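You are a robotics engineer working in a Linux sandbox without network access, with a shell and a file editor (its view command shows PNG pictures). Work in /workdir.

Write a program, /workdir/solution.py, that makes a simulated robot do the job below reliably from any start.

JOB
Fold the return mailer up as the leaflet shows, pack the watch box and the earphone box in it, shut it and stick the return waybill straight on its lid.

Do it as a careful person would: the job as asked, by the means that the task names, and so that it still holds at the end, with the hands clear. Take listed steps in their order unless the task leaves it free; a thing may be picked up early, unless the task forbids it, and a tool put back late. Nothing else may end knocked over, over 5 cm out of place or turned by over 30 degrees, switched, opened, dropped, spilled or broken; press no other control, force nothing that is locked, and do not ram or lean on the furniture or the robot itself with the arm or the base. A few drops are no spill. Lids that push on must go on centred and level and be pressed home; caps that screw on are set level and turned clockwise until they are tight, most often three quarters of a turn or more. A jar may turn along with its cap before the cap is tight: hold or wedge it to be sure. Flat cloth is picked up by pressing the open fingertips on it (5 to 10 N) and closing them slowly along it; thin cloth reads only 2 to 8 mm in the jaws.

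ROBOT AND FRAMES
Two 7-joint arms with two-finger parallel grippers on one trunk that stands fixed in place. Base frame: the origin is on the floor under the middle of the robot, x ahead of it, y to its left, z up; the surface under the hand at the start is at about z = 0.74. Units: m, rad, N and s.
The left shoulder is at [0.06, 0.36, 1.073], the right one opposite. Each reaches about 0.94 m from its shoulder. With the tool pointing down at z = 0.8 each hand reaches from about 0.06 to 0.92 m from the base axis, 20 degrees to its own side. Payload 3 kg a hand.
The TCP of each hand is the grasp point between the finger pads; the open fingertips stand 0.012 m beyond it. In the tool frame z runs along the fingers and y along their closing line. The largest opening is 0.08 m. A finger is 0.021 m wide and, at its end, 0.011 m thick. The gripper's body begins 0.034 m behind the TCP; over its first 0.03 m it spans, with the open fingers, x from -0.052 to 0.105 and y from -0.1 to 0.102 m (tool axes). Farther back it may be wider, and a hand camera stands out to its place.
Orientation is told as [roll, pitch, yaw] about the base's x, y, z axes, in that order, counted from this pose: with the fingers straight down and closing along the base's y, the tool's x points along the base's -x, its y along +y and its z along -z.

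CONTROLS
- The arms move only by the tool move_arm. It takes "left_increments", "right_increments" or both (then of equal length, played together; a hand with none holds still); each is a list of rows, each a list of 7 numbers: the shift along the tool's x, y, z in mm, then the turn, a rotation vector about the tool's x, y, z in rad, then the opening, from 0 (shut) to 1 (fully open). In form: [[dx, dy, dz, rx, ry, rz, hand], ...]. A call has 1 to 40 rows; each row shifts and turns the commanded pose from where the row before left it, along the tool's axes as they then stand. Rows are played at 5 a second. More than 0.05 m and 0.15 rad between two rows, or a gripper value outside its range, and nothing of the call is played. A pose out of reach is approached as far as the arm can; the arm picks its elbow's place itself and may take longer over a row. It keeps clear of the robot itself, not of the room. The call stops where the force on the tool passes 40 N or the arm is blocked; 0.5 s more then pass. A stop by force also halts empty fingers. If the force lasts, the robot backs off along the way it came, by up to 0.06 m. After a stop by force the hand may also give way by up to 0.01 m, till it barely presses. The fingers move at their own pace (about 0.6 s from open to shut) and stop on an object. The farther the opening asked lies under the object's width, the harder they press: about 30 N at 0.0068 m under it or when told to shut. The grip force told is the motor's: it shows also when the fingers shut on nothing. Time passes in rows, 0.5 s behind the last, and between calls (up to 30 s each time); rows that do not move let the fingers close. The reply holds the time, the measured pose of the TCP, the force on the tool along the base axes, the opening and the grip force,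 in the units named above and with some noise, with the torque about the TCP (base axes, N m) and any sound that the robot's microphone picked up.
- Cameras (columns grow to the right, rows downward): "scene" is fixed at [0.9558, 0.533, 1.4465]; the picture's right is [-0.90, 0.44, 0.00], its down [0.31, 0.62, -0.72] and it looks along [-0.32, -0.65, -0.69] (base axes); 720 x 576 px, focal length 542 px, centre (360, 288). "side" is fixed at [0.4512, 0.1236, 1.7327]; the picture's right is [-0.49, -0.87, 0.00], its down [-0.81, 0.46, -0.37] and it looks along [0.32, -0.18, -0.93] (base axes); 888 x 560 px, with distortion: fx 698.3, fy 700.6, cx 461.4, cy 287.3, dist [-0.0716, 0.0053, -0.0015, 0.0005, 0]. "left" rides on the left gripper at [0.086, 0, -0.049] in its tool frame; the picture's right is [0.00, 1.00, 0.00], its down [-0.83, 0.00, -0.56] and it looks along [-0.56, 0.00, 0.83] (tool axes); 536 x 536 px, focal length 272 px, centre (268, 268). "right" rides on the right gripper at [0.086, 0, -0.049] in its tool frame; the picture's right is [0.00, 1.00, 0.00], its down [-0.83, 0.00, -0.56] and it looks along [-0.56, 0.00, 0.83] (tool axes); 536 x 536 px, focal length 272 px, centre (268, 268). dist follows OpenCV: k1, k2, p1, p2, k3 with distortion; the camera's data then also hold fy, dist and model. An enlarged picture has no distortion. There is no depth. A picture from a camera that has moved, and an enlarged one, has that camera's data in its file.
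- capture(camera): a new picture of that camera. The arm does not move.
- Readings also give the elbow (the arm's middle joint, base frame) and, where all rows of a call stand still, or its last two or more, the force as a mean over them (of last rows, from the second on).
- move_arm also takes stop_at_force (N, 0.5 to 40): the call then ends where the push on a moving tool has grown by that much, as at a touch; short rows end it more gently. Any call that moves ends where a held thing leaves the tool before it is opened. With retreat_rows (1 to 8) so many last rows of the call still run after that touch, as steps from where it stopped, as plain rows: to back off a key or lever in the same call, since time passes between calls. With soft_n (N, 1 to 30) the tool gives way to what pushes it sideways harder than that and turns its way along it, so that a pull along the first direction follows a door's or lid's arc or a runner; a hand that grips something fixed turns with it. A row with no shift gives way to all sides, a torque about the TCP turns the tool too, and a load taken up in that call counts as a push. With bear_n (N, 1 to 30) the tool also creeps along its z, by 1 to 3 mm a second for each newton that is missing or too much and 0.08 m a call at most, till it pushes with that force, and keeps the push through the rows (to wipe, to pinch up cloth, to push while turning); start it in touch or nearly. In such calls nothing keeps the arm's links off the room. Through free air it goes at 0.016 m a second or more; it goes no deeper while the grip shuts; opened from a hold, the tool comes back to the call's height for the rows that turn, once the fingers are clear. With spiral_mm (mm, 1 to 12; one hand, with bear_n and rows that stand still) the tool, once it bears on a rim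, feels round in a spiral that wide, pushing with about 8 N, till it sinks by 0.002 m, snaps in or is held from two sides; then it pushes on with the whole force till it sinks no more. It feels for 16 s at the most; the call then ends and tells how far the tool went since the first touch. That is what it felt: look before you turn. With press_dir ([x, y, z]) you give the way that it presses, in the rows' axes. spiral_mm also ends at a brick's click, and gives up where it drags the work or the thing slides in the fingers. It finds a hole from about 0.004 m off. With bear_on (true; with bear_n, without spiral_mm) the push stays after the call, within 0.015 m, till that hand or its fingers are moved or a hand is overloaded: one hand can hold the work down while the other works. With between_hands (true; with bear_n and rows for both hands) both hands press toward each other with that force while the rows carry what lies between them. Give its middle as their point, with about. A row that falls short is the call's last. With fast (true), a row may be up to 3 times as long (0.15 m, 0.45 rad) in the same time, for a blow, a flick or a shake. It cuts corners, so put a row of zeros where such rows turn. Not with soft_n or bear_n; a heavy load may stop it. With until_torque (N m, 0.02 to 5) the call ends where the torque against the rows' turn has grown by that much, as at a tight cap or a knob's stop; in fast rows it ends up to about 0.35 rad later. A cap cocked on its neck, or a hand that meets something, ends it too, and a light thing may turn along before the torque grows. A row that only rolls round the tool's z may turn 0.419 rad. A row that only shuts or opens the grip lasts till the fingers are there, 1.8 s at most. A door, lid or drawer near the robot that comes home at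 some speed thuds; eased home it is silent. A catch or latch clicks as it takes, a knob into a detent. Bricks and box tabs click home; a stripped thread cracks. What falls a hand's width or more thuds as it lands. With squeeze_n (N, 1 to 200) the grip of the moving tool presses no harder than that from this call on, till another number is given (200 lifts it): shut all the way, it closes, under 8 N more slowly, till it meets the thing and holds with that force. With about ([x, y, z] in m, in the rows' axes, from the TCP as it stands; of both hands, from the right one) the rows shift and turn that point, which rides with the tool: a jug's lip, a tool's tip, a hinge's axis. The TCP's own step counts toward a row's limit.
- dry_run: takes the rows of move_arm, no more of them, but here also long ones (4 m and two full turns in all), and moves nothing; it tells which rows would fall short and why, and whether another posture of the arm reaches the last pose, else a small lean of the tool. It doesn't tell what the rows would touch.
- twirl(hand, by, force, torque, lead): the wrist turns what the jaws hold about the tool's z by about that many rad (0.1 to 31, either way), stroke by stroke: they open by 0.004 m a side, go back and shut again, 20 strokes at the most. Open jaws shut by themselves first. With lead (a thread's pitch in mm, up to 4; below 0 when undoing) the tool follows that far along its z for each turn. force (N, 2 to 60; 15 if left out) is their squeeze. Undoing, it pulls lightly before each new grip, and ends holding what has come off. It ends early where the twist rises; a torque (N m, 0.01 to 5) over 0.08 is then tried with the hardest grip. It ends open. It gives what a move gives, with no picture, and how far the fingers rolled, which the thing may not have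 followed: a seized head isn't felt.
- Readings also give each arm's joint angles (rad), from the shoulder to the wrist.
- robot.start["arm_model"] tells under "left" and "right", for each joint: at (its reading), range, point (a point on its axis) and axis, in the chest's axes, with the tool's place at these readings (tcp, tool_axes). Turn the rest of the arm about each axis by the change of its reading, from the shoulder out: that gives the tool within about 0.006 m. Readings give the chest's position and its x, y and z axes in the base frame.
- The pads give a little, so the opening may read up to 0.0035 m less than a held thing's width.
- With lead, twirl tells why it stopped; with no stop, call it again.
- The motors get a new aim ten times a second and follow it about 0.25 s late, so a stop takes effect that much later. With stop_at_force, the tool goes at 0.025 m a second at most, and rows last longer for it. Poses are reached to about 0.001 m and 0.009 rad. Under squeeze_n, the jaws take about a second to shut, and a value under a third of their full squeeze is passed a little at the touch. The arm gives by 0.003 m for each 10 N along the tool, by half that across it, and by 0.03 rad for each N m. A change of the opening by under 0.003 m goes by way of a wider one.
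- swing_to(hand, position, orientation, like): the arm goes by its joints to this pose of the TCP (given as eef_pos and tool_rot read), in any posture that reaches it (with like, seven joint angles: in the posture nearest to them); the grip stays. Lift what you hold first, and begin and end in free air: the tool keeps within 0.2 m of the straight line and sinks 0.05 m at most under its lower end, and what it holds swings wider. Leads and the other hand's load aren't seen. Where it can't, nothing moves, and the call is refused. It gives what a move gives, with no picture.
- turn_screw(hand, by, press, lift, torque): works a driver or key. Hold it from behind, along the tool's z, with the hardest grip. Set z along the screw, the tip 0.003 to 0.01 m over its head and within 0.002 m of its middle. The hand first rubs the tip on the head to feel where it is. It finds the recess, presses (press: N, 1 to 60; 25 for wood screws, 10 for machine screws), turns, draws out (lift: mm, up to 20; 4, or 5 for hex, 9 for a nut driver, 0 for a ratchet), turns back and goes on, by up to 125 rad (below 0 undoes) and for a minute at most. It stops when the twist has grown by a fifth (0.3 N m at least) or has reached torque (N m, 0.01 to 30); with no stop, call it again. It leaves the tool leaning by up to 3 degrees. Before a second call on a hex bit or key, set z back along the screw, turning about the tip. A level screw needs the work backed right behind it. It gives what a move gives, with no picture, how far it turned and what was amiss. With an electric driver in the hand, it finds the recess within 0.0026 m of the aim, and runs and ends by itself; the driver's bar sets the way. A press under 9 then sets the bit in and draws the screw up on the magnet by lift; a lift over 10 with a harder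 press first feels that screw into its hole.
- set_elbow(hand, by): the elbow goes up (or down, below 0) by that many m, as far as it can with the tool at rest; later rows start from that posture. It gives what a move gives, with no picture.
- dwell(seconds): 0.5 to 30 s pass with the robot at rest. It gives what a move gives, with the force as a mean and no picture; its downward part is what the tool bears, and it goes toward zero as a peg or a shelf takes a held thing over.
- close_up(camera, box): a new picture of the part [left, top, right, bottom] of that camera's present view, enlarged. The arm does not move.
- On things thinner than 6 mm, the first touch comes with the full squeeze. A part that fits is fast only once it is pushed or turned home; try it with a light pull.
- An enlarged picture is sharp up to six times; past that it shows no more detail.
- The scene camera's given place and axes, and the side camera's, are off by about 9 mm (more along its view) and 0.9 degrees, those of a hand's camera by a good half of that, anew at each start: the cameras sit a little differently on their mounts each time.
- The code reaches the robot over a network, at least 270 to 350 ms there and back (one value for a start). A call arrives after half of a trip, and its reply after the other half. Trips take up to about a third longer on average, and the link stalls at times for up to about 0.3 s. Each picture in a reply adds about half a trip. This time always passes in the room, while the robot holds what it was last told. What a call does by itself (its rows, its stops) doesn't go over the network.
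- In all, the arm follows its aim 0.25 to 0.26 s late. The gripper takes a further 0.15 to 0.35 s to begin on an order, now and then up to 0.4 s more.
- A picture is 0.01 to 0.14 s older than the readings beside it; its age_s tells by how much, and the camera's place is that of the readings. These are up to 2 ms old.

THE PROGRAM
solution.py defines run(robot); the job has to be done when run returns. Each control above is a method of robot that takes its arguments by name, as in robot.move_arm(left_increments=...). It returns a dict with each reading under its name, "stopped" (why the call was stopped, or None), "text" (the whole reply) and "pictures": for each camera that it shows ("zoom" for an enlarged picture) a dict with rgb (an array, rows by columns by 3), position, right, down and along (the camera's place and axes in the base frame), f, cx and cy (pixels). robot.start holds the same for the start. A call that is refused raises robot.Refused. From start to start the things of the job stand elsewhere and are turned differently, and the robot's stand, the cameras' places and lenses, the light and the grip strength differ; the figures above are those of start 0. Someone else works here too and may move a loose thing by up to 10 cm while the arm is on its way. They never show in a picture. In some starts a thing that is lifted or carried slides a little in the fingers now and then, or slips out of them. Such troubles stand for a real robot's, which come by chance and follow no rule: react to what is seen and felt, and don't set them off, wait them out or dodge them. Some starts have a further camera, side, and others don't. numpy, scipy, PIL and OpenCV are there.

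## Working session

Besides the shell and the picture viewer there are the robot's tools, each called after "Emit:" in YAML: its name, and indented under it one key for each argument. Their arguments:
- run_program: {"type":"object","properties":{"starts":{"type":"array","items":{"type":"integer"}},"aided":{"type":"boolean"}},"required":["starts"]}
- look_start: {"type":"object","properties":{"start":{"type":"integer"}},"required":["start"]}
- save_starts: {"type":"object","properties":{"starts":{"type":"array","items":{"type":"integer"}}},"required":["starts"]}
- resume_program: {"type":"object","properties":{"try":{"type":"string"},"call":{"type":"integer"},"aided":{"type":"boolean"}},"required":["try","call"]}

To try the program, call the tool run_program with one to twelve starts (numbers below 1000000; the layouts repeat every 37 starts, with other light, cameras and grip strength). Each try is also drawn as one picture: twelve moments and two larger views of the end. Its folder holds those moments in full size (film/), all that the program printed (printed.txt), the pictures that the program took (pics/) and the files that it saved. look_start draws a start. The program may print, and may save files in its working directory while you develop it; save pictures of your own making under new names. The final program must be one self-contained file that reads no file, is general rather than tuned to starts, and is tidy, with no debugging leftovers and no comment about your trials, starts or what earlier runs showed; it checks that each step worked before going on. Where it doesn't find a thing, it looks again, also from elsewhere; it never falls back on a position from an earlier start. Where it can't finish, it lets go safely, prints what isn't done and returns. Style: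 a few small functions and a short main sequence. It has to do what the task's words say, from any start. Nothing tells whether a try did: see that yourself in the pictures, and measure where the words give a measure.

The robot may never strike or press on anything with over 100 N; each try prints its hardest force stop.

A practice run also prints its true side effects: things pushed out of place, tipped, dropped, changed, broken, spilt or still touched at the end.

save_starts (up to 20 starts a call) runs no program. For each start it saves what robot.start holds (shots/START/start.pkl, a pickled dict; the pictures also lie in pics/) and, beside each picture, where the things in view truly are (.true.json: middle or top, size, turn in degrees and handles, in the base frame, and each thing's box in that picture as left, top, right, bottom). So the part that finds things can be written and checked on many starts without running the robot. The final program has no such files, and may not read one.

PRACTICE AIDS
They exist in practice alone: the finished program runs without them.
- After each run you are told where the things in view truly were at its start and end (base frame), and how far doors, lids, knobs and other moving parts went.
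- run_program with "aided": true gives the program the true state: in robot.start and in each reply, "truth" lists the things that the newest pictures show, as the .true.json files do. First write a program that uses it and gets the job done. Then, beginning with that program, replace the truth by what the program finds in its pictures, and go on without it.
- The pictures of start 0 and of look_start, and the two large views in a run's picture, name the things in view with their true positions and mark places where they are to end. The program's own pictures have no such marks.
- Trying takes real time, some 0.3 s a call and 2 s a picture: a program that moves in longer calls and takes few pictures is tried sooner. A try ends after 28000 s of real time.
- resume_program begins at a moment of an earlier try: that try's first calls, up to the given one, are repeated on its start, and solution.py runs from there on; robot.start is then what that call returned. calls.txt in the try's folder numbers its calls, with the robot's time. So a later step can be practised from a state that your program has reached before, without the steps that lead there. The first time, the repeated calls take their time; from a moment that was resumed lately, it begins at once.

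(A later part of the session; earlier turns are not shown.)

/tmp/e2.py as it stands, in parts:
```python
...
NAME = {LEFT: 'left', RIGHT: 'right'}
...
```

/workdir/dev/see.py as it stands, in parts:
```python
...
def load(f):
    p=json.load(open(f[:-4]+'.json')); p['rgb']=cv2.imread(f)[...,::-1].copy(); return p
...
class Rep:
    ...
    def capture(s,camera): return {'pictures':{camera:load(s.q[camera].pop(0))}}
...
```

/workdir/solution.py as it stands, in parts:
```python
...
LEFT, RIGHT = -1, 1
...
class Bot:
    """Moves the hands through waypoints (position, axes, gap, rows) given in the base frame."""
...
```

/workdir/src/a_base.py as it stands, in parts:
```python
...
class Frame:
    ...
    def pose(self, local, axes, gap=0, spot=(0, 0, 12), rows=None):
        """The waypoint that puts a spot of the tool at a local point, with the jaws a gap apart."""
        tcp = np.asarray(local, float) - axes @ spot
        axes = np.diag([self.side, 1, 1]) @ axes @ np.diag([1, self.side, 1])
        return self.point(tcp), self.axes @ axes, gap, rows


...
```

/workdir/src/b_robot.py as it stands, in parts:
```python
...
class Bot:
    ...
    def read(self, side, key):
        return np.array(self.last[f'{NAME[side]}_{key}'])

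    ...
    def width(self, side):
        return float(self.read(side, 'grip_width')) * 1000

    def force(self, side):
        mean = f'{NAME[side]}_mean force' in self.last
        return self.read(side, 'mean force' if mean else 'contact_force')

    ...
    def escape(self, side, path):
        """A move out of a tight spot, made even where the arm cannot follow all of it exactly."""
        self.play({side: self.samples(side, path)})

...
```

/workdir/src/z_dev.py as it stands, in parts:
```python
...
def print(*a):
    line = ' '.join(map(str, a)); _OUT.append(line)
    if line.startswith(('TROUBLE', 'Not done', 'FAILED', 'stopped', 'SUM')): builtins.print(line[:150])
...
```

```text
truly, at the start (base frame, m): return mailer middle [0.506, 0.008, 0.741], turned -110.0 degrees; watch box middle [0.53, 0.297, 0.749], turned -14.0 degrees; return mailer inside top [0.51, 0.007, 0.743], turned -110.0 degrees; earphone box middle [0.684, 0.279, 0.749], turned 142.0 degrees; return waybill middle [0.58, -0.3, 0.815], turned -75.0 degrees; return mailer right back ear middle [0.55, -0.143, 0.741], turned to 0.0 degrees (shut 90.0, open 0.0); label feeder middle [0.611, -0.291, 0.777], turned -75.0 degrees; return mailer right lid wing middle [0.643, -0.163, 0.741], turned to 0.0 degrees (shut 90.0, open 0.0); return mailer right outer wall middle [0.461, -0.119, 0.741], turned to 0.0 degrees (shut 90.0, open 0.0); return mailer right wall top middle [0.45, -0.152, 0.741], turned to 0.0 degrees (shut 90.0, open 0.0); return mailer back wall middle [0.594, -0.023, 0.741], turned to -0.0 degrees (shut 90.0, open 0.0); return mailer lid middle [0.68, -0.054, 0.741], turned to -0.0 degrees (shut 90.0, open 0.0); return mailer right inner wall middle [0.438, -0.185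, 0.741], turned to 0.0 degrees (shut 90.0, open 0.0); return mailer left inner wall middle [0.575, 0.2, 0.741], turned to 0.0 degrees (shut 90.0, open 0.0); return mailer left wall top middle [0.563, 0.168, 0.741], turned to 0.0 degrees (shut 90.0, open 0.0); return mailer tuck flap middle [0.763, -0.083, 0.741], turned to -0.0 degrees (shut 90.0, open 0.0)
truly, at the end (base frame, m): return waybill middle [0.502, -0.01, 0.804], turned -91.0 degrees; label feeder middle [0.611, -0.291, 0.777], turned -75.0 degrees; barrel plug middle [0.584, -0.46, 0.746], turned -90.0 degrees; return mailer left wall top middle [0.506, 0.09, 0.805], turned to 80.7 degrees (shut 90.0, open 0.0); return mailer right wall top middle [0.498, -0.11, 0.805], turned to 81.1 degrees (shut 90.0, open 0.0); lock lead middle [0.468, -0.484, 0.743]; barrel plug middle [0.584, -0.507, 0.746], turned -90.0 degrees; return mailer left outer wall middle [0.506, 0.093, 0.773], turned to 89.6 degrees (shut 90.0, open 0.0); return mailer left inner wall middle [0.506, 0.086, 0.775], turned to 98.5 degrees (shut 90.0, open 0.0); return mailer right outer wall middle [0.498, -0.114, 0.773], turned to 89.6 degrees (shut 90.0, open 0.0); return mailer left lid wing middle [0.506, 0.077, 0.779], turned to 101.1 degrees (shut 90.0, open 0.0); return mailer right inner wall middle [0.498, -0.107, 0.775], turned to 98.1 degrees (shut 90.0, open 0.0); barrel plug middle [0.584, -0.556, 0.746], turned -90.0 degrees; lock lead middle [0.468, -0.58, 0.743]; barrel plug middle [0.584, -0.603, 0.746], turned -90.0 degrees; return mailer lid middle [0.503, -0.01, 0.802], turned to 91.4 degrees (shut 90.0, open 0.0)
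truly, parts that move: return mailer right back ear turns from 90 (shut) to 0 (open) degrees: 0 at the start, -20.2 to 155.1 on the way, 89.6 at the end; return mailer right lid wing turns from 90 (shut) to 0 (open) degrees: 0 at the start, -1.4 to 172 on the way, 90.8 at the end; return mailer right outer wall turns from 90 (shut) to 0 (open) degrees: 0 at the start, 0 to 90.3 on the way, 89.6 at the end; return mailer right wall top turns from 90 (shut) to 0 (open) degrees: 0 at the start, 0 to 94 on the way, 81.1 at the end; return mailer back wall turns from 90 (shut) to 0 (open) degrees: -0 at the start, -0 to 144.8 on the way, 90.8 at the end; return mailer lid turns from 90 (shut) to 0 (open) degrees: -0 at the start, -2.6 to 91.6 on the way, 91.4 at the end; return mailer right inner wall turns from 90 (shut) to 0 (open) degrees: 0 at the start, 0 to 109.3 on the way, 98.1 at the end; return mailer left inner wall turns from 90 (shut) to 0 (open) degrees: 0 at the start, 0 to 109.7 on the way, 98.5 at the end

start 125: the program ran to its end; ended at 1245 s after 478 calls; force stops 0; side effects: none; picture: runs/072_start125/film.png
truly, at the start (base frame, m): return mailer middle [0.467, -0.16, 0.741], turned -78.0 degrees; watch box middle [0.511, 0.178, 0.749], turned 9.0 degrees; return mailer inside top [0.471, -0.16, 0.743], turned -78.0 degrees; earphone box middle [0.661, 0.112, 0.749], turned -177.0 degrees; return waybill middle [0.6, -0.397, 0.815], turned -108.0 degrees; return mailer right outer wall middle [0.495, -0.292, 0.741], turned to 0.0 degrees (shut 90.0, open 0.0); return mailer right wall top middle [0.503, -0.326, 0.741], turned to 0.0 degrees (shut 90.0, open 0.0); return mailer right back ear middle [0.583, -0.265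, 0.741], turned to 0.0 degrees (shut 90.0, open 0.0); return mailer right inner wall middle [0.51, -0.36, 0.741], turned to 0.0 degrees (shut 90.0, open 0.0); return mailer right front ear middle [0.404, -0.304, 0.741], turned to -0.0 degrees (shut 90.0, open 0.0); label feeder middle [0.631, -0.406, 0.777], turned -108.0 degrees; return mailer back wall middle [0.558, -0.14, 0.741], turned to -0.0 degrees (shut 90.0, open 0.0); return mailer right lid wing middle [0.672, -0.234, 0.741], turned to 0.0 degrees (shut 90.0, open 0.0); return mailer front wall middle [0.376, -0.18, 0.741], turned to 0.0 degrees (shut 90.0, open 0.0); return mailer lid middle [0.647, -0.121, 0.741], turned to -0.0 degrees (shut 90.0, open 0.0); return mailer left lid wing middle [0.623, -0.008, 0.741], turned to 0.0 degrees (shut 90.0, open 0.0)
truly, at the end (base frame, m): return mailer middle [0.513, -0.105, 0.741], turned -88.0 degrees; return waybill middle [0.515, -0.105, 0.804], turned -88.0 degrees; label feeder middle [0.631, -0.406, 0.777], turned -108.0 degrees; return mailer right wall top middle [0.517, -0.205, 0.805], turned to 81.0 degrees (shut 90.0, open 0.0); return mailer left wall top middle [0.509, -0.005, 0.805], turned to 79.8 degrees (shut 90.0, open 0.0); return mailer right outer wall middle [0.517, -0.208, 0.773], turned to 89.6 degrees (shut 90.0, open 0.0); barrel plug middle [0.584, -0.61, 0.746], turned -90.0 degrees; return mailer right inner wall middle [0.517, -0.201, 0.775], turned to 98.3 degrees (shut 90.0, open 0.0); return mailer right lid wing middle [0.517, -0.197, 0.779], turned to 90.2 degrees (shut 90.0, open 0.0); return mailer left outer wall middle [0.509, -0.001, 0.773], turned to 89.6 degrees (shut 90.0, open 0.0); return mailer left inner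 wall middle [0.509, -0.008, 0.775], turned to 99.4 degrees (shut 90.0, open 0.0); return mailer left lid wing middle [0.51, -0.018, 0.779], turned to 102.7 degrees (shut 90.0, open 0.0); lock lead middle [0.468, -0.634, 0.743]; return mailer lid middle [0.514, -0.105, 0.802], turned to 91.3 degrees (shut 90.0, open 0.0); barrel plug middle [0.584, -0.706, 0.746], turned -90.0 degrees; return mailer back wall middle [0.574, -0.102, 0.773], turned to 90.9 degrees (shut 90.0, open 0.0)
truly, parts that move: return mailer right outer wall turns from 90 (shut) to 0 (open) degrees: 0 at the start, 0 to 90.4 on the way, 89.6 at the end; return mailer right wall top turns from 90 (shut) to 0 (open) degrees: 0 at the start, 0 to 94.2 on the way, 81 at the end; return mailer right back ear turns from 90 (shut) to 0 (open) degrees: 0 at the start, -19.2 to 158.1 on the way, 89.6 at the end; return mailer right inner wall turns from 90 (shut) to 0 (open) degrees: 0 at the start, 0 to 110.2 on the way, 98.3 at the end; return mailer right front ear turns from 90 (shut) to 0 (open) degrees: -0 at the start, -0 to 90 on the way, 89.5 at the end; return mailer back wall turns from 90 (shut) to 0 (open) degrees: -0 at the start, -0 to 144.4 on the way, 90.9 at the end; return mailer right lid wing turns from 90 (shut) to 0 (open) degrees: 0 at the start, -1.3 to 172 on the way, 90.2 at the end; return mailer front wall turns from 90 (shut) to 0 (open) degrees: 0 at the start, 0 to 89.9 on the way, 88.1 at the end

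start 128: the program ran to its end; ended at 1241 s after 483 calls; force stops 0; side effects: none; picture: runs/072_start128/film.png
truly, at the start (base frame, m): return mailer middle [0.496, -0.049, 0.741], turned -85.0 degrees; watch box middle [0.57, 0.255, 0.749], turned -16.0 degrees; return mailer inside top [0.5, -0.049, 0.743], turned -85.0 degrees; earphone box middle [0.752, 0.164, 0.749], turned -120.0 degrees; return waybill middle [0.515, -0.358, 0.815], turned -88.0 degrees; label feeder middle [0.547, -0.357, 0.777], turned -88.0 degrees; return mailer left inner wall middle [0.477, 0.154, 0.741], turned to 0.0 degrees (shut 90.0, open 0.0); return mailer left wall top middle [0.48, 0.12, 0.741], turned to 0.0 degrees (shut 90.0, open 0.0); return mailer right inner wall middle [0.514, -0.252, 0.741], turned to 0.0 degrees (shut 90.0, open 0.0); return mailer right wall top middle [0.511, -0.218, 0.741], turned to 0.0 degrees (shut 90.0, open 0.0); return mailer right outer wall middle [0.508, -0.183, 0.741], turned to 0.0 degrees (shut 90.0, open 0.0); return mailer left outer wall middle [0.484, 0.086, 0.741], turned to 0.0 degrees (shut 90.0, open 0.0); return mailer right front ear middle [0.416, -0.184, 0.741], turned to -0.0 degrees (shut 90.0, open 0.0); return mailer left back ear middle [0.576, 0.086, 0.741], turned to 0.0 degrees (shut 90.0, open 0.0); return mailer left front ear middle [0.393, 0.07, 0.741], turned to -0.0 degrees (shut 90.0, open 0.0); return mailer right back ear middle [0.599, -0.167, 0.741], turned to 0.0 degrees (shut 90.0, open 0.0)
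truly, at the end (base frame, m): return waybill middle [0.514, -0.079, 0.804], turned -90.0 degrees; label feeder middle [0.547, -0.357, 0.777], turned -88.0 degrees; return mailer right wall top middle [0.512, -0.177, 0.805], turned to 81.5 degrees (shut 90.0, open 0.0); return mailer left wall top middle [0.509, 0.023, 0.805], turned to 83.7 degrees (shut 90.0, open 0.0); barrel plug middle [0.584, -0.557, 0.746], turned -90.0 degrees; lock lead middle [0.468, -0.534, 0.743]; return mailer right outer wall middle [0.512, -0.18, 0.773], turned to 89.6 degrees (shut 90.0, open 0.0); return mailer left outer wall middle [0.509, 0.027, 0.773], turned to 89.6 degrees (shut 90.0, open 0.0); return mailer right inner wall middle [0.512, -0.173, 0.774], turned to 97.8 degrees (shut 90.0, open 0.0); return mailer right lid wing middle [0.512, -0.168, 0.779], turned to 90.8 degrees (shut 90.0, open 0.0); return mailer left inner wall middle [0.509, 0.02, 0.774], turned to 95.6 degrees (shut 90.0, open 0.0); barrel plug middle [0.584, -0.606, 0.746], turned -90.0 degrees; lock lead middle [0.468, -0.63, 0.743]; barrel plug middle [0.584, -0.653, 0.746], turned -90.0 degrees; return mailer lid middle [0.511, -0.077, 0.802], turned to 91.1 degrees (shut 90.0, open 0.0); return mailer back wall middle [0.571, -0.076, 0.773], turned to 91.1 degrees (shut 90.0, open 0.0)
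truly, parts that move: return mailer left inner wall turns from 90 (shut) to 0 (open) degrees: 0 at the start, 0 to 106 on the way, 95.6 at the end; return mailer left wall top turns from 90 (shut) to 0 (open) degrees: 0 at the start, -0.4 to 97.7 on the way, 83.7 at the end; return mailer right inner wall turns from 90 (shut) to 0 (open) degrees: 0 at the start, 0 to 106.2 on the way, 97.8 at the end; return mailer right wall top turns from 90 (shut) to 0 (open) degrees: 0 at the start, 0 to 92.4 on the way, 81.5 at the end; return mailer right outer wall turns from 90 (shut) to 0 (open) degrees: 0 at the start, 0 to 90 on the way, 89.6 at the end; return mailer left outer wall turns from 90 (shut) to 0 (open) degrees: 0 at the start, -2 to 90.4 on the way, 89.6 at the end; return mailer right front ear turns from 90 (shut) to 0 (open) degrees: -0 at the start, -0 to 89.6 on the way, 89.5 at the end; return mailer left back ear turns from 90 (shut) to 0 (open) degrees: 0 at the start, -20.1 to 154 on the way, 89.5 at the end

start 134: the program ran to its end; ended at 1224 s after 492 calls; force stops 0; side effects: none; picture: runs/072_start134/film.png
truly, at the start (base frame, m): return mailer middle [0.517, -0.11, 0.741], turned -79.0 degrees; watch box middle [0.453, 0.194, 0.749], turned 3.0 degrees; return mailer inside top [0.521, -0.109, 0.743], turned -79.0 degrees; earphone box middle [0.598, 0.172, 0.749], turned 109.0 degrees; return waybill middle [0.644, -0.446, 0.815], turned -69.0 degrees; return mailer right wall top middle [0.55, -0.276, 0.741], turned to 0.0 degrees (shut 90.0, open 0.0); return mailer right inner wall middle [0.557, -0.31, 0.741], turned to 0.0 degrees (shut 90.0, open 0.0); return mailer right outer wall middle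 [0.544, -0.242, 0.741], turned to 0.0 degrees (shut 90.0, open 0.0); return mailer right front ear middle [0.452, -0.253, 0.741], turned to -0.0 degrees (shut 90.0, open 0.0); return mailer right back ear middle [0.632, -0.217, 0.741], turned to 0.0 degrees (shut 90.0, open 0.0); label feeder middle [0.674, -0.434, 0.777], turned -69.0 degrees; return mailer left lid wing middle [0.677, 0.04, 0.741], turned to 0.0 degrees (shut 90.0, open 0.0); return mailer left back ear middle [0.583, 0.033, 0.741], turned to 0.0 degrees (shut 90.0, open 0.0); return mailer front wall middle [0.426, -0.128, 0.741], turned to 0.0 degrees (shut 90.0, open 0.0); return mailer left inner wall middle [0.478, 0.091, 0.741], turned to 0.0 degrees (shut 90.0, open 0.0); return mailer back wall middle [0.609, -0.092, 0.741], turned to -0.0 degrees (shut 90.0, open 0.0)
truly, at the end (base frame, m): return waybill middle [0.508, -0.108, 0.804], turned -91.0 degrees; label feeder middle [0.674, -0.434, 0.777], turned -69.0 degrees; barrel plug middle [0.584, -0.56, 0.746], turned -90.0 degrees; return mailer left wall top middle [0.503, -0.008, 0.805], turned to 79.8 degrees (shut 90.0, open 0.0); return mailer right wall top middle [0.504, -0.209, 0.805], turned to 81.9 degrees (shut 90.0, open 0.0); lock lead middle [0.468, -0.584, 0.743]; barrel plug middle [0.584, -0.607, 0.746], turned -90.0 degrees; return mailer left outer wall middle [0.503, -0.005, 0.773], turned to 89.6 degrees (shut 90.0, open 0.0); return mailer right outer wall middle [0.504, -0.212, 0.773], turned to 89.6 degrees (shut 90.0, open 0.0); return mailer left inner wall middle [0.503, -0.012, 0.775], turned to 99.5 degrees (shut 90.0, open 0.0); return mailer right inner wall middle [0.504, -0.205, 0.774], turned to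 97.4 degrees (shut 90.0, open 0.0); return mailer right lid wing middle [0.504, -0.2, 0.779], turned to 91.6 degrees (shut 90.0, open 0.0); barrel plug middle [0.584, -0.656, 0.746], turned -90.0 degrees; lock lead middle [0.468, -0.68, 0.743]; barrel plug middle [0.584, -0.703, 0.746], turned -90.0 degrees; return mailer lid middle [0.503, -0.108, 0.802], turned to 91.2 degrees (shut 90.0, open 0.0)
truly, parts that move: return mailer right wall top turns from 90 (shut) to 0 (open) degrees: 0 at the start, 0 to 92.8 on the way, 81.9 at the end; return mailer right inner wall turns from 90 (shut) to 0 (open) degrees: 0 at the start, 0 to 110.8 on the way, 97.4 at the end; return mailer right outer wall turns from 90 (shut) to 0 (open) degrees: 0 at the start, 0 to 90.3 on the way, 89.6 at the end; return mailer right front ear turns from 90 (shut) to 0 (open) degrees: -0 at the start, -1.2 to 89.9 on the way, 89.5 at the end; return mailer right back ear turns from 90 (shut) to 0 (open) degrees: 0 at the start, -18.2 to 156.6 on the way, 89.6 at the end; return mailer left lid wing turns from 90 (shut) to 0 (open) degrees: 0 at the start, -0.6 to 172 on the way, 102.7 at the end; return mailer left back ear turns from 90 (shut) to 0 (open) degrees: 0 at the start, -18.2 to 150.6 on the way, 89.6 at the end; return mailer front wall turns from 90 (shut) to 0 (open) degrees: 0 at the start, 0 to 88.5 on the way, 88.3 at the end
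```

View /workdir/runs/072_start138/film.png

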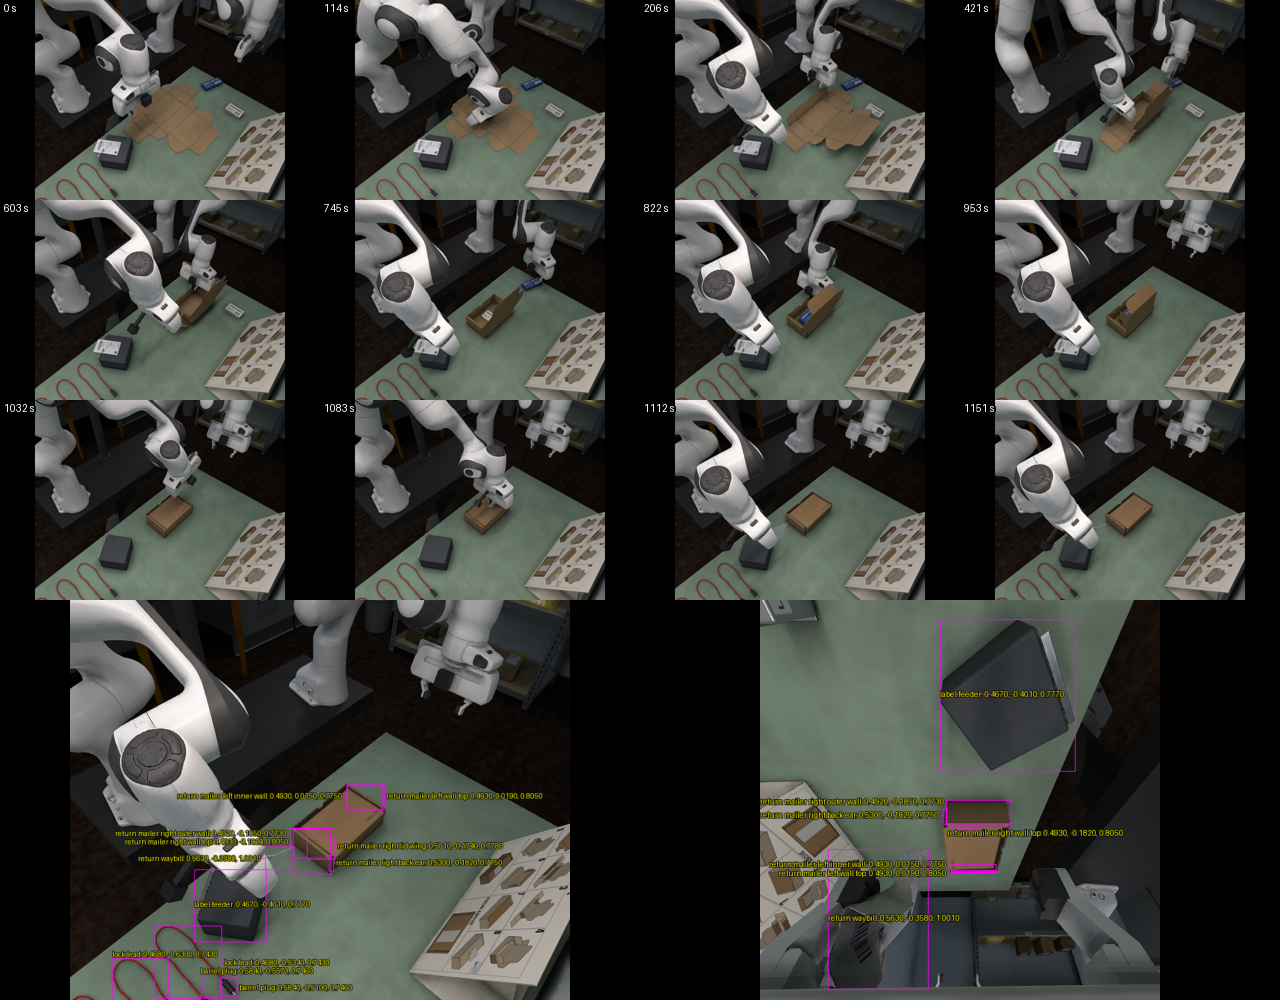

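```bash
cd /workdir; ls runs/072_start138/pics | wc -l; ls runs/072_start138/pics | grep png | tail -80 | tr '\n' ' '; echo; tail -130 runs/072_start138/calls.txt | grep -v capture | cut -c1-200
```

```text
448
367_scene.png 368_right.png 369_left.png 370_side.png 374_scene.png 375_right.png 376_left.png 377_side.png 384_scene.png 385_right.png 386_left.png 387_side.png 389_scene.png 390_right.png 391_left.png 392_side.png 398_scene.png 399_right.png 400_left.png 401_side.png 409_scene.png 410_right.png 411_left.png 412_side.png 416_scene.png 417_right.png 418_left.png 419_side.png 426_scene.png 427_right.png 428_left.png 429_side.png 431_scene.png 432_right.png 433_left.png 434_side.png 438_scene.png 439_right.png 440_left.png 441_side.png 443_scene.png 444_right.png 445_left.png 446_side.png 448_scene.png 449_right.png 450_left.png 451_side.png 458_scene.png 459_right.png 460_left.png 461_side.png 463_scene.png 464_right.png 465_left.png 466_side.png 470_scene.png 471_right.png 472_left.png 473_side.png 475_scene.png 476_right.png 477_left.png 478_side.png 482_scene.png 483_right.png 484_left.png 485_side.png 487_scene.png 488_right.png 489_left.png 490_side.png 494_scene.png 495_right.png 496_left.png 497_side.png 499_scene.png 500_right.png 501_left.png 502_side.png 
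345 879.1 s move_arm
346 880.7 s swing_to
347 882.1 s swing_to
348 883.6 s swing_to
349 885.1 s swing_to
350 886.5 s swing_to
355 895.5 s move_arm
360 905.7 s move_arm
361 919.7 s move_arm
362 922.1 s move_arm
363 927.8 s move_arm
364 935.1 s move_arm
369 941.6 s move_arm
370 943.2 s swing_to
371 944.7 s swing_to
372 946.2 s swing_to
373 947.6 s swing_to
374 949.1 s swing_to
375 952.5 s move_arm
380 960.8 s move_arm
381 963.3 s swing_to
382 964.7 s swing_to
387 976.8 s move_arm
388 983.1 s move_arm
389 989.7 s move_arm
390 992.1 s move_arm
391 995.5 s move_arm
392 1000.4 s swing_to
397 1015.3 s move_arm
402 1024.0 s move_arm
403 1028.0 s move_arm
404 1031.5 s move_arm
409 1034.9 s move_arm
414 1042.4 s move_arm
419 1051.1 s move_arm
420 1055.8 s move_arm
421 1060.4 s move_arm
422 1066.2 s move_arm
423 1068.5 s move_arm
424 1075.3 s move_arm
429 1082.3 s move_arm
434 1086.3 s move_arm
435 1089.9 s move_arm
436 1092.9 s move_arm
441 1101.2 s move_arm
446 1105.3 s move_arm
447 1109.1 s move_arm
448 1112.1 s move_arm
453 1118.5 s move_arm
458 1122.7 s move_arm
459 1126.2 s move_arm
460 1129.1 s move_arm
465 1135.6 s move_arm
470 1141.1 s move_arm
471 1144.9 s move_arm
472 1148.5 s move_arm
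473 1150.7 s move_arm
```

```bash
cd /workdir && cat > dev/sheet.py <<'EOF'
import sys,cv2,numpy as np,glob
run=sys.argv[1]; out=sys.argv[2]; cols=int(sys.argv[3]); size=int(sys.argv[4]); ims=[]
for n in sys.argv[5:]:
    f=glob.glob(f'/workdir/runs/{run}/pics/{n}_*.png') or glob.glob(f'/workdir/runs/{run}/film/{n}*.png'); im=cv2.imread(f[0]); h,w=im.shape[:2]; k=size/max(h,w)
    im=cv2.resize(im,None,fx=k,fy=k,interpolation=cv2.INTER_AREA); c=np.zeros((size,size,3),np.uint8); c[:im.shape[0],:im.shape[1]]=im[:size,:size]; cv2.putText(c,f[0].split('/')[-1],(5,18),0,.55,(0,255,255),1); ims.append(c)
while len(ims)%cols: ims.append(ims[0]*0)
cv2.imwrite(out,np.vstack([np.hstack(ims[i:i+cols]) for i in range(0,len(ims),cols)]))
EOF
python3 dev/sheet.py 072_start138 /tmp/a.png 3 480 427 432 433 439 444 445 449 450 448
```

```text
(no output)
```

View /tmp/a.png

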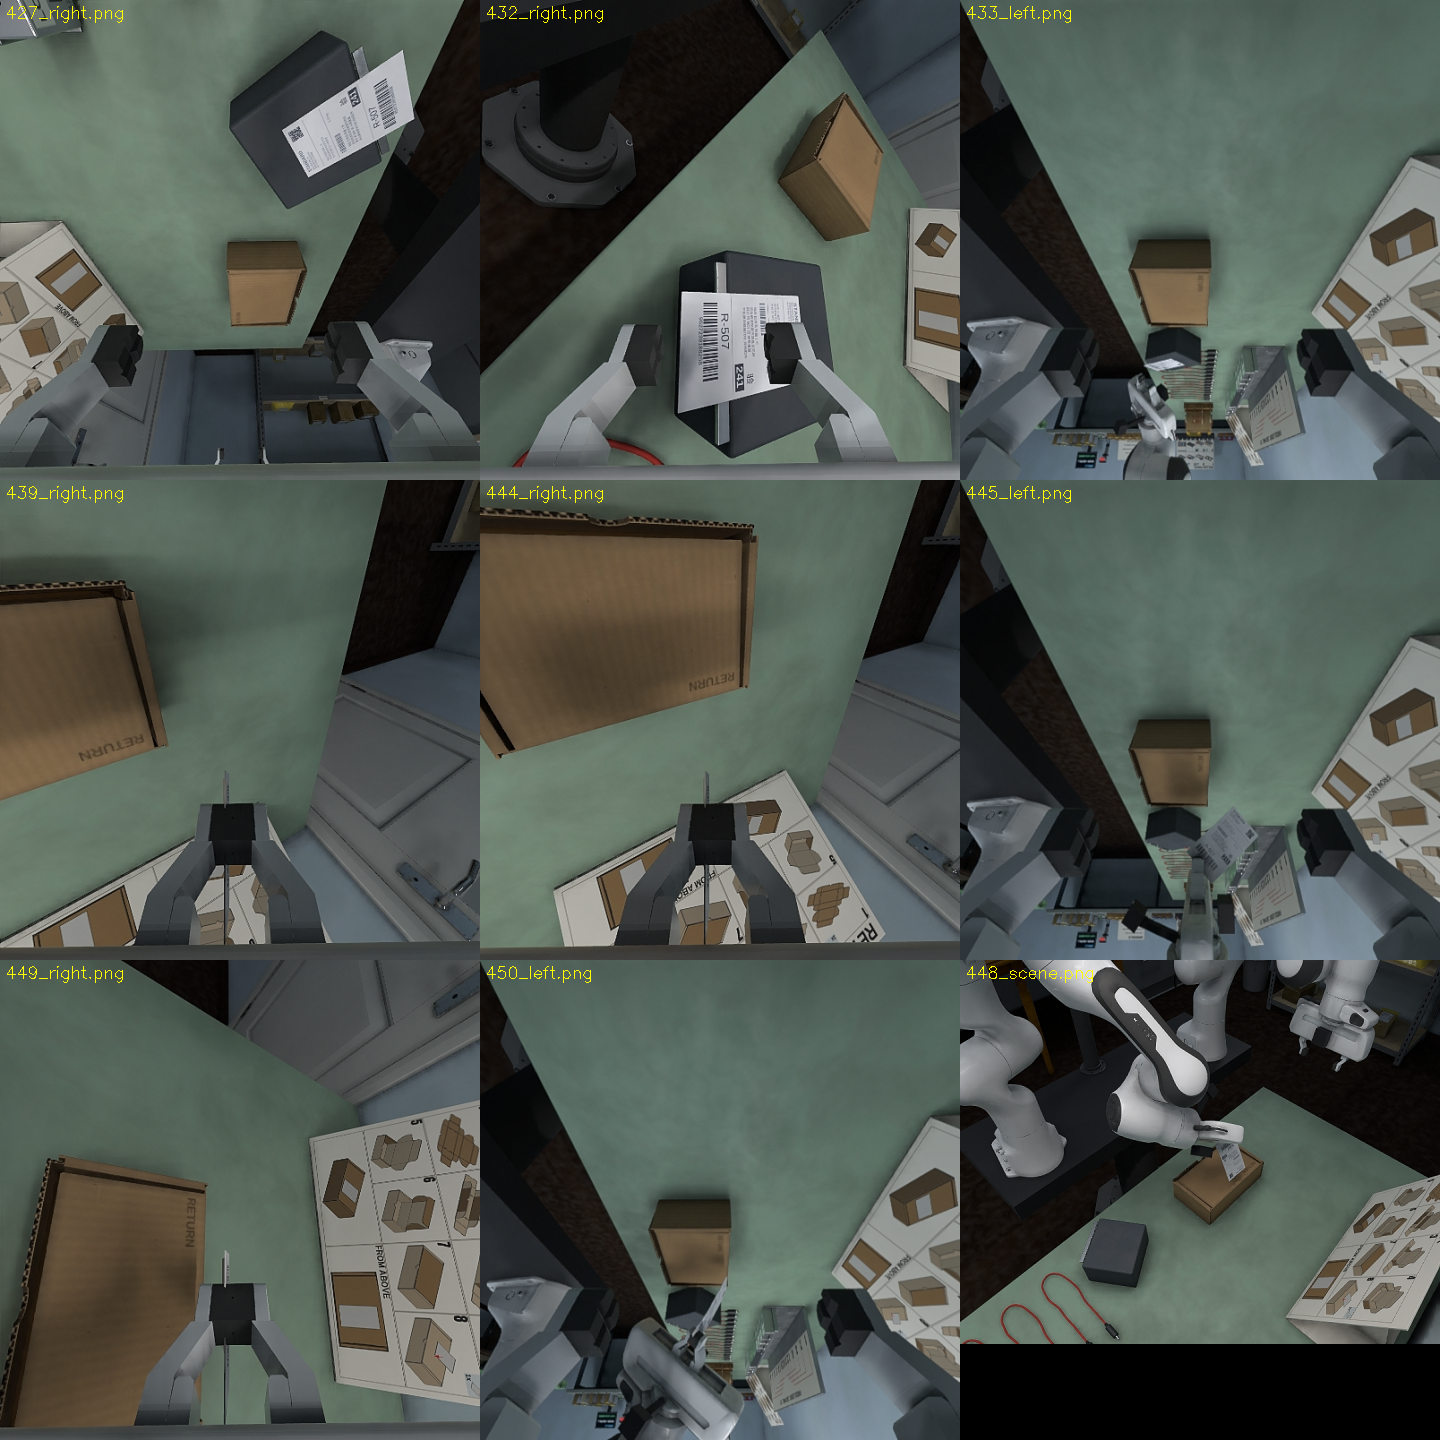

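```bash
cd /workdir && python3 dev/sheet.py 072_start138 /tmp/a.png 3 480 458 459 460 461 463 464 465 466 471; ls runs/072_start138/film; for n in 449 459 464; do cat runs/072_start138/pics/${n}_right.json; echo; done
```

```text
00_0s.png
01_114s.png
02_206s.png
03_421s.png
04_603s.png
05_745s.png
06_822s.png
07_953s.png
08_1032s.png
09_1083s.png
10_1112s.png
11_1151s.png
{"position": [0.4518, -0.0609, 1.0141], "right": [0.8192, 0.0008, 0.5735], "down": [0.1395, -0.9702, -0.198], "along": [0.5563, 0.2422, -0.7949], "f": 271.7, "cx": 268.0, "cy": 268.0, "age_s": 0.024}
{"position": [0.5397, -0.4991, 1.0396], "right": [-1.0, -0.0028, 0.0009], "down": [-0.0014, 0.6923, 0.7216], "along": [-0.0026, 0.7216, -0.6923], "f": 271.7, "cx": 268.0, "cy": 268.0, "age_s": 0.04}
{"position": [0.5028, -0.171, 0.9232], "right": [-1.0, -0.0052, -0.0003], "down": [-0.0046, 0.8289, 0.5594], "along": [-0.0026, 0.5594, -0.8289], "f": 271.7, "cx": 268.0, "cy": 268.0, "age_s": 0.034}
```

View /tmp/a.png

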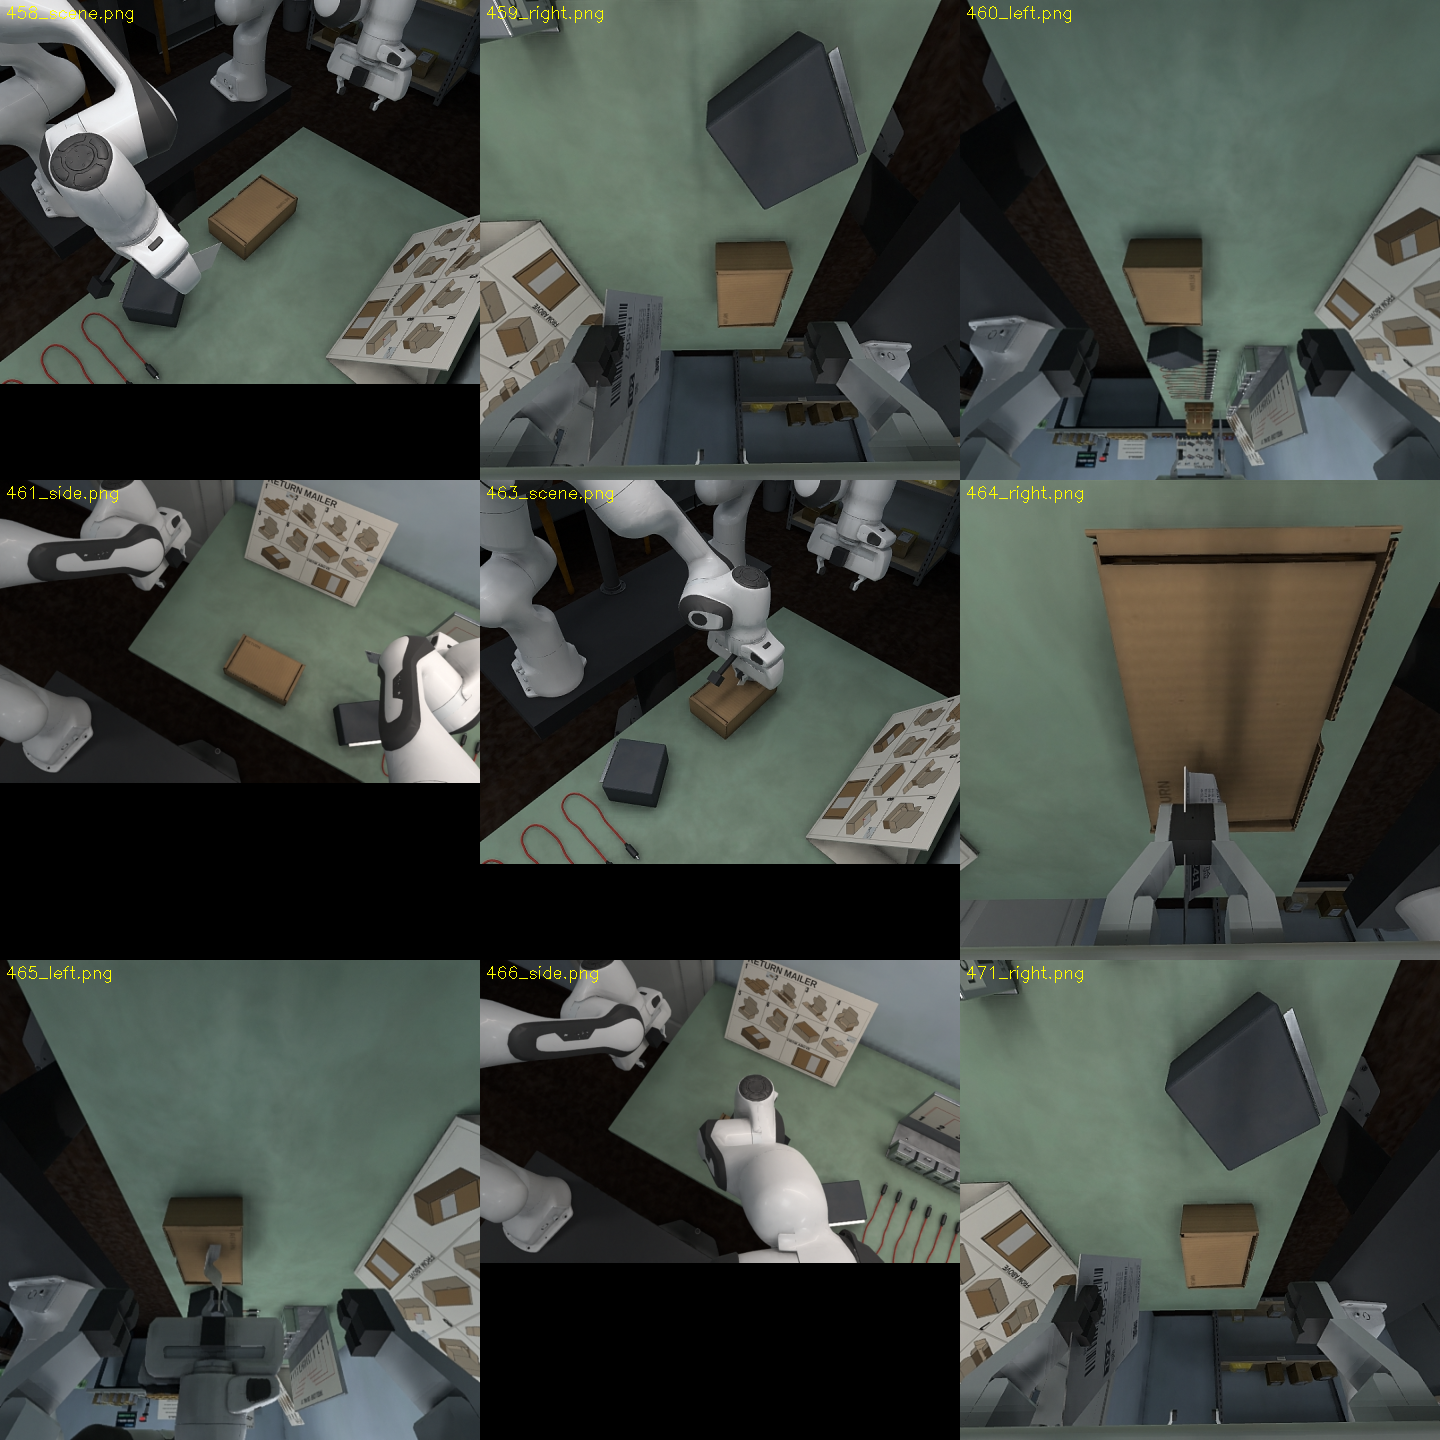

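```bash
cd /workdir && cat > dev/probe_pin.py <<'EOF'
def run(robot):
    robot.start.setdefault('arm_model', MODEL); bot = Bot(robot)
    def shot(tag):
        lab = None
        for cam in ('right', 'left', 'scene', 'side'):
            r = robot.capture(camera=cam)
            for t in r.get('truth') or []:
                if t['name'] in ('return waybill', 'return mailer'): TRUTH[t['name']] = t
        builtins.print(tag, [(n, t['centre'], t['yaw'], t['tilt']) for n, t in TRUTH.items()], [(bot.pose(s)[0] - (0, 0, 740), bot.force(s), bot.width(s)) for s in NAME])
        robot.close_up(camera='scene', box=[350, 210, 500, 330])
    shot('pinned')
    p = bot.aim[RIGHT][0]; bot.gap[RIGHT] = 0
    for d, gap, rows in (((0, 0, 0), 14, 4), ((-8, 0, 3), 14, 3), ((-20, 0, 3.3), 14, 3), ((-32, 0, 3.6), 14, 3), ((-45, 0, 4), 14, 4), ((-70, 0, 79), 24, 5)):
        bot.escape(RIGHT, [(p + d, None, gap, rows)]); shot(str(d))
EOF
python3 - <<'EOF'
import pickle
m=pickle.load(open('/workdir/shots/27/start.pkl','rb'))['arm_model']
open('/tmp/probe.py','w').write(f'MODEL = {m!r}\n'+open('/workdir/dev/probe_pin.py').read())
EOF
./mk probe=/tmp/probe.py
```

```text
(no output)
```

Emit:
resume_program:
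  try: "072_start138"
  call: 421
  aided: true

```text
start 138: the program ran to its end; ended at 1084 s after 41 calls; force stops 0; side effects: return bill is still touched; picture: runs/073_start138/film.png
truly, at the start (base frame, m): return mailer middle [0.437, -0.061, 0.741], turned -91.0 degrees; watch box middle [0.523, 0.268, 0.749], turned 73.0 degrees; return mailer inside top [0.441, -0.061, 0.743], turned -91.0 degrees; earphone box middle [0.721, 0.178, 0.749], turned -1.0 degrees; return waybill middle [0.441, -0.419, 0.815], turned -56.0 degrees; return mailer right inner wall middle [0.434, -0.265, 0.741], turned to 0.0 degrees (shut 90.0, open 0.0); label feeder middle [0.467, -0.401, 0.777], turned -56.0 degrees; return mailer right wall top middle [0.434, -0.231, 0.741], turned to 0.0 degrees (shut 90.0, open 0.0); return mailer right back ear middle [0.526, -0.19, 0.741], turned to 0.0 degrees (shut 90.0, open 0.0); return mailer right outer wall middle [0.435, -0.196, 0.741], turned to 0.0 degrees (shut 90.0, open 0.0); return mailer right lid wing middle [0.62, -0.179, 0.741], turned to 0.0 degrees (shut 90.0, open 0.0); return mailer right front ear middle [0.343, -0.187, 0.741], turned to 0.0 degrees (shut 90.0, open 0.0); return mailer back wall middle [0.53, -0.063, 0.741], turned to -0.0 degrees (shut 90.0, open 0.0); return mailer lid middle [0.621, -0.064, 0.741], turned to -0.0 degrees (shut 90.0, open 0.0); return mailer front wall middle [0.344, -0.06, 0.741], turned to 0.0 degrees (shut 90.0, open 0.0); return mailer left lid wing middle [0.624, 0.051, 0.741], turned to 0.0 degrees (shut 90.0, open 0.0)
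truly, at the end (base frame, m): return mailer middle [0.506, -0.087, 0.741], turned -90.0 degrees; return waybill middle [0.502, -0.086, 0.804], turned -92.0 degrees; return mailer lid middle [0.507, -0.087, 0.802], turned to 91.1 degrees (shut 90.0, open 0.0); return mailer back wall middle [0.567, -0.087, 0.773], turned to 91.1 degrees (shut 90.0, open 0.0); return mailer left wall top middle [0.506, 0.013, 0.805], turned to 81.1 degrees (shut 90.0, open 0.0); return mailer left inner wall middle [0.506, 0.009, 0.775], turned to 98.1 degrees (shut 90.0, open 0.0); return mailer left outer wall middle [0.506, 0.016, 0.773], turned to 89.6 degrees (shut 90.0, open 0.0); return mailer tuck flap middle [0.447, -0.088, 0.772], turned to 88.4 degrees (shut 90.0, open 0.0); return mailer front wall middle [0.442, -0.088, 0.773], turned to 84.1 degrees (shut 90.0, open 0.0); return mailer left front ear middle [0.469, 0.013, 0.774], turned to 89.5 degrees (shut 90.0, open 0.0); return mailer right lid wing middle [0.507, -0.179, 0.779], turned to 91.2 degrees (shut 90.0, open 0.0); return mailer right wall top middle [0.507, -0.188, 0.805], turned to 81.6 degrees (shut 90.0, open 0.0); return mailer right inner wall middle [0.507, -0.184, 0.774], turned to 97.7 degrees (shut 90.0, open 0.0); return mailer right outer wall middle [0.507, -0.191, 0.773], turned to 89.6 degrees (shut 90.0, open 0.0); label feeder middle [0.467, -0.401, 0.777], turned -56.0 degrees; leaflet middle [0.916, -0.033, 0.873], turned -88.0 degrees
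truly, parts that move: return mailer right inner wall turns from 90 (shut) to 0 (open) degrees: 0 at the start, 0 to 109.5 on the way, 97.7 at the end; return mailer right wall top turns from 90 (shut) to 0 (open) degrees: 0 at the start, 0 to 93.7 on the way, 81.6 at the end; return mailer right back ear turns from 90 (shut) to 0 (open) degrees: 0 at the start, -16.8 to 156.7 on the way, 89.6 at the end; return mailer right outer wall turns from 90 (shut) to 0 (open) degrees: 0 at the start, 0 to 90.4 on the way, 89.6 at the end; return mailer right lid wing turns from 90 (shut) to 0 (open) degrees: 0 at the start, -1.3 to 172 on the way, 91.2 at the end; return mailer right front ear turns from 90 (shut) to 0 (open) degrees: 0 at the start, -0.3 to 90 on the way, 89.5 at the end; return mailer back wall turns from 90 (shut) to 0 (open) degrees: -0 at the start, -0 to 143.5 on the way, 91.1 at the end; return mailer lid turns from 90 (shut) to 0 (open) degrees: -0 at the start, -2.8 to 91.1 on the way, 91.1 at the end
pinned [('return mailer', [0.506, -0.087, 0.741], -90.0, 0), ('return waybill', [0.507, -0.085, 0.821], -91.0, 13)] [(array([538.4, -66.4,  80.9]), array([-0.3, -0.5,  8.5]), 0.0), (array([466.5, -81.7,  91.3]), array([-2.1,  0.3,  7.4]), 0.2)]
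(0, 0, 0) [('return mailer', [0.506, -0.087, 0.741], -90.0, 0), ('return waybill', [0.505, -0.085, 0.819], -92.0, 17)] [(array([538.5, -66.4,  80.9]), array([-0.4, -0. ,  9.2]), 0.0), (array([466.2, -82.2,  92. ]), array([-0.5,  0.6,  0.9]), 14.0)]
(-8, 0, 3) [('return mailer', [0.506, -0.087, 0.741], -90.0, 0), ('return waybill', [0.504, -0.085, 0.816], -92.0, 13)] [(array([538.5, -66.4,  80.9]), array([-0.8, -0.1,  9.3]), 0.0), (array([459. , -82. ,  92.2]), array([ 0.1, -0.1,  1.1]), 14.0)]
(-20, 0, 3.3) [('return mailer', [0.506, -0.087, 0.741], -90.0, 0), ('return waybill', [0.503, -0.085, 0.811], -92.0, 7)] [(array([538.5, -66.4,  80.9]), array([-0.2, -0.6,  8.8]), 0.0), (array([447. , -81.7,  92.8]), array([ 0.6,  1.3, -0.2]), 14.0)]
(-32, 0, 3.6) [('return mailer', [0.506, -0.087, 0.741], -90.0, 0), ('return waybill', [0.502, -0.086, 0.805], -92.0, 2)] [(array([538.5, -66.4,  80.9]), array([-0.3, -0.8,  8.5]), 0.0), (array([434.3, -81.3,  92.6]), array([-0.1,  0. ,  0.2]), 14.0)]
(-45, 0, 4) [('return mailer', [0.506, -0.087, 0.741], -90.0, 0), ('return waybill', [0.502, -0.086, 0.804], -92.0, 1)] [(array([538.5, -66.4,  80.9]), array([-0.7,  1. ,  9.4]), 0.0), (array([421.2, -81.6,  93.7]), array([0.5, 0.1, 0.4]), 14.0)]
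(-70, 0, 79) [('return mailer', [0.506, -0.087, 0.741], -90.0, 0), ('return waybill', [0.502, -0.086, 0.804], -92.0, 1)] [(array([538.6, -66.4,  80.9]), array([-0.5, -0.4,  7.8]), 0.0), (array([396.6, -83.5, 168.7]), array([0.3, 0.4, 0. ]), 24.0)]
```

```bash
cd /workdir; ls runs/073_start138/pics | grep png | head -12; python3 dev/sheet.py 073_start138 /tmp/a.png 3 480 $(ls runs/073_start138/pics | grep png | sed -n '1p;2p;5p;6p;7p;10p;16p;17p;20p' | cut -d_ -f1)
```

```text
472_right.png
473_left.png
474_scene.png
475_side.png
476_zoom.png
478_right.png
479_left.png
480_scene.png
481_side.png
482_zoom.png
484_right.png
485_left.png
```

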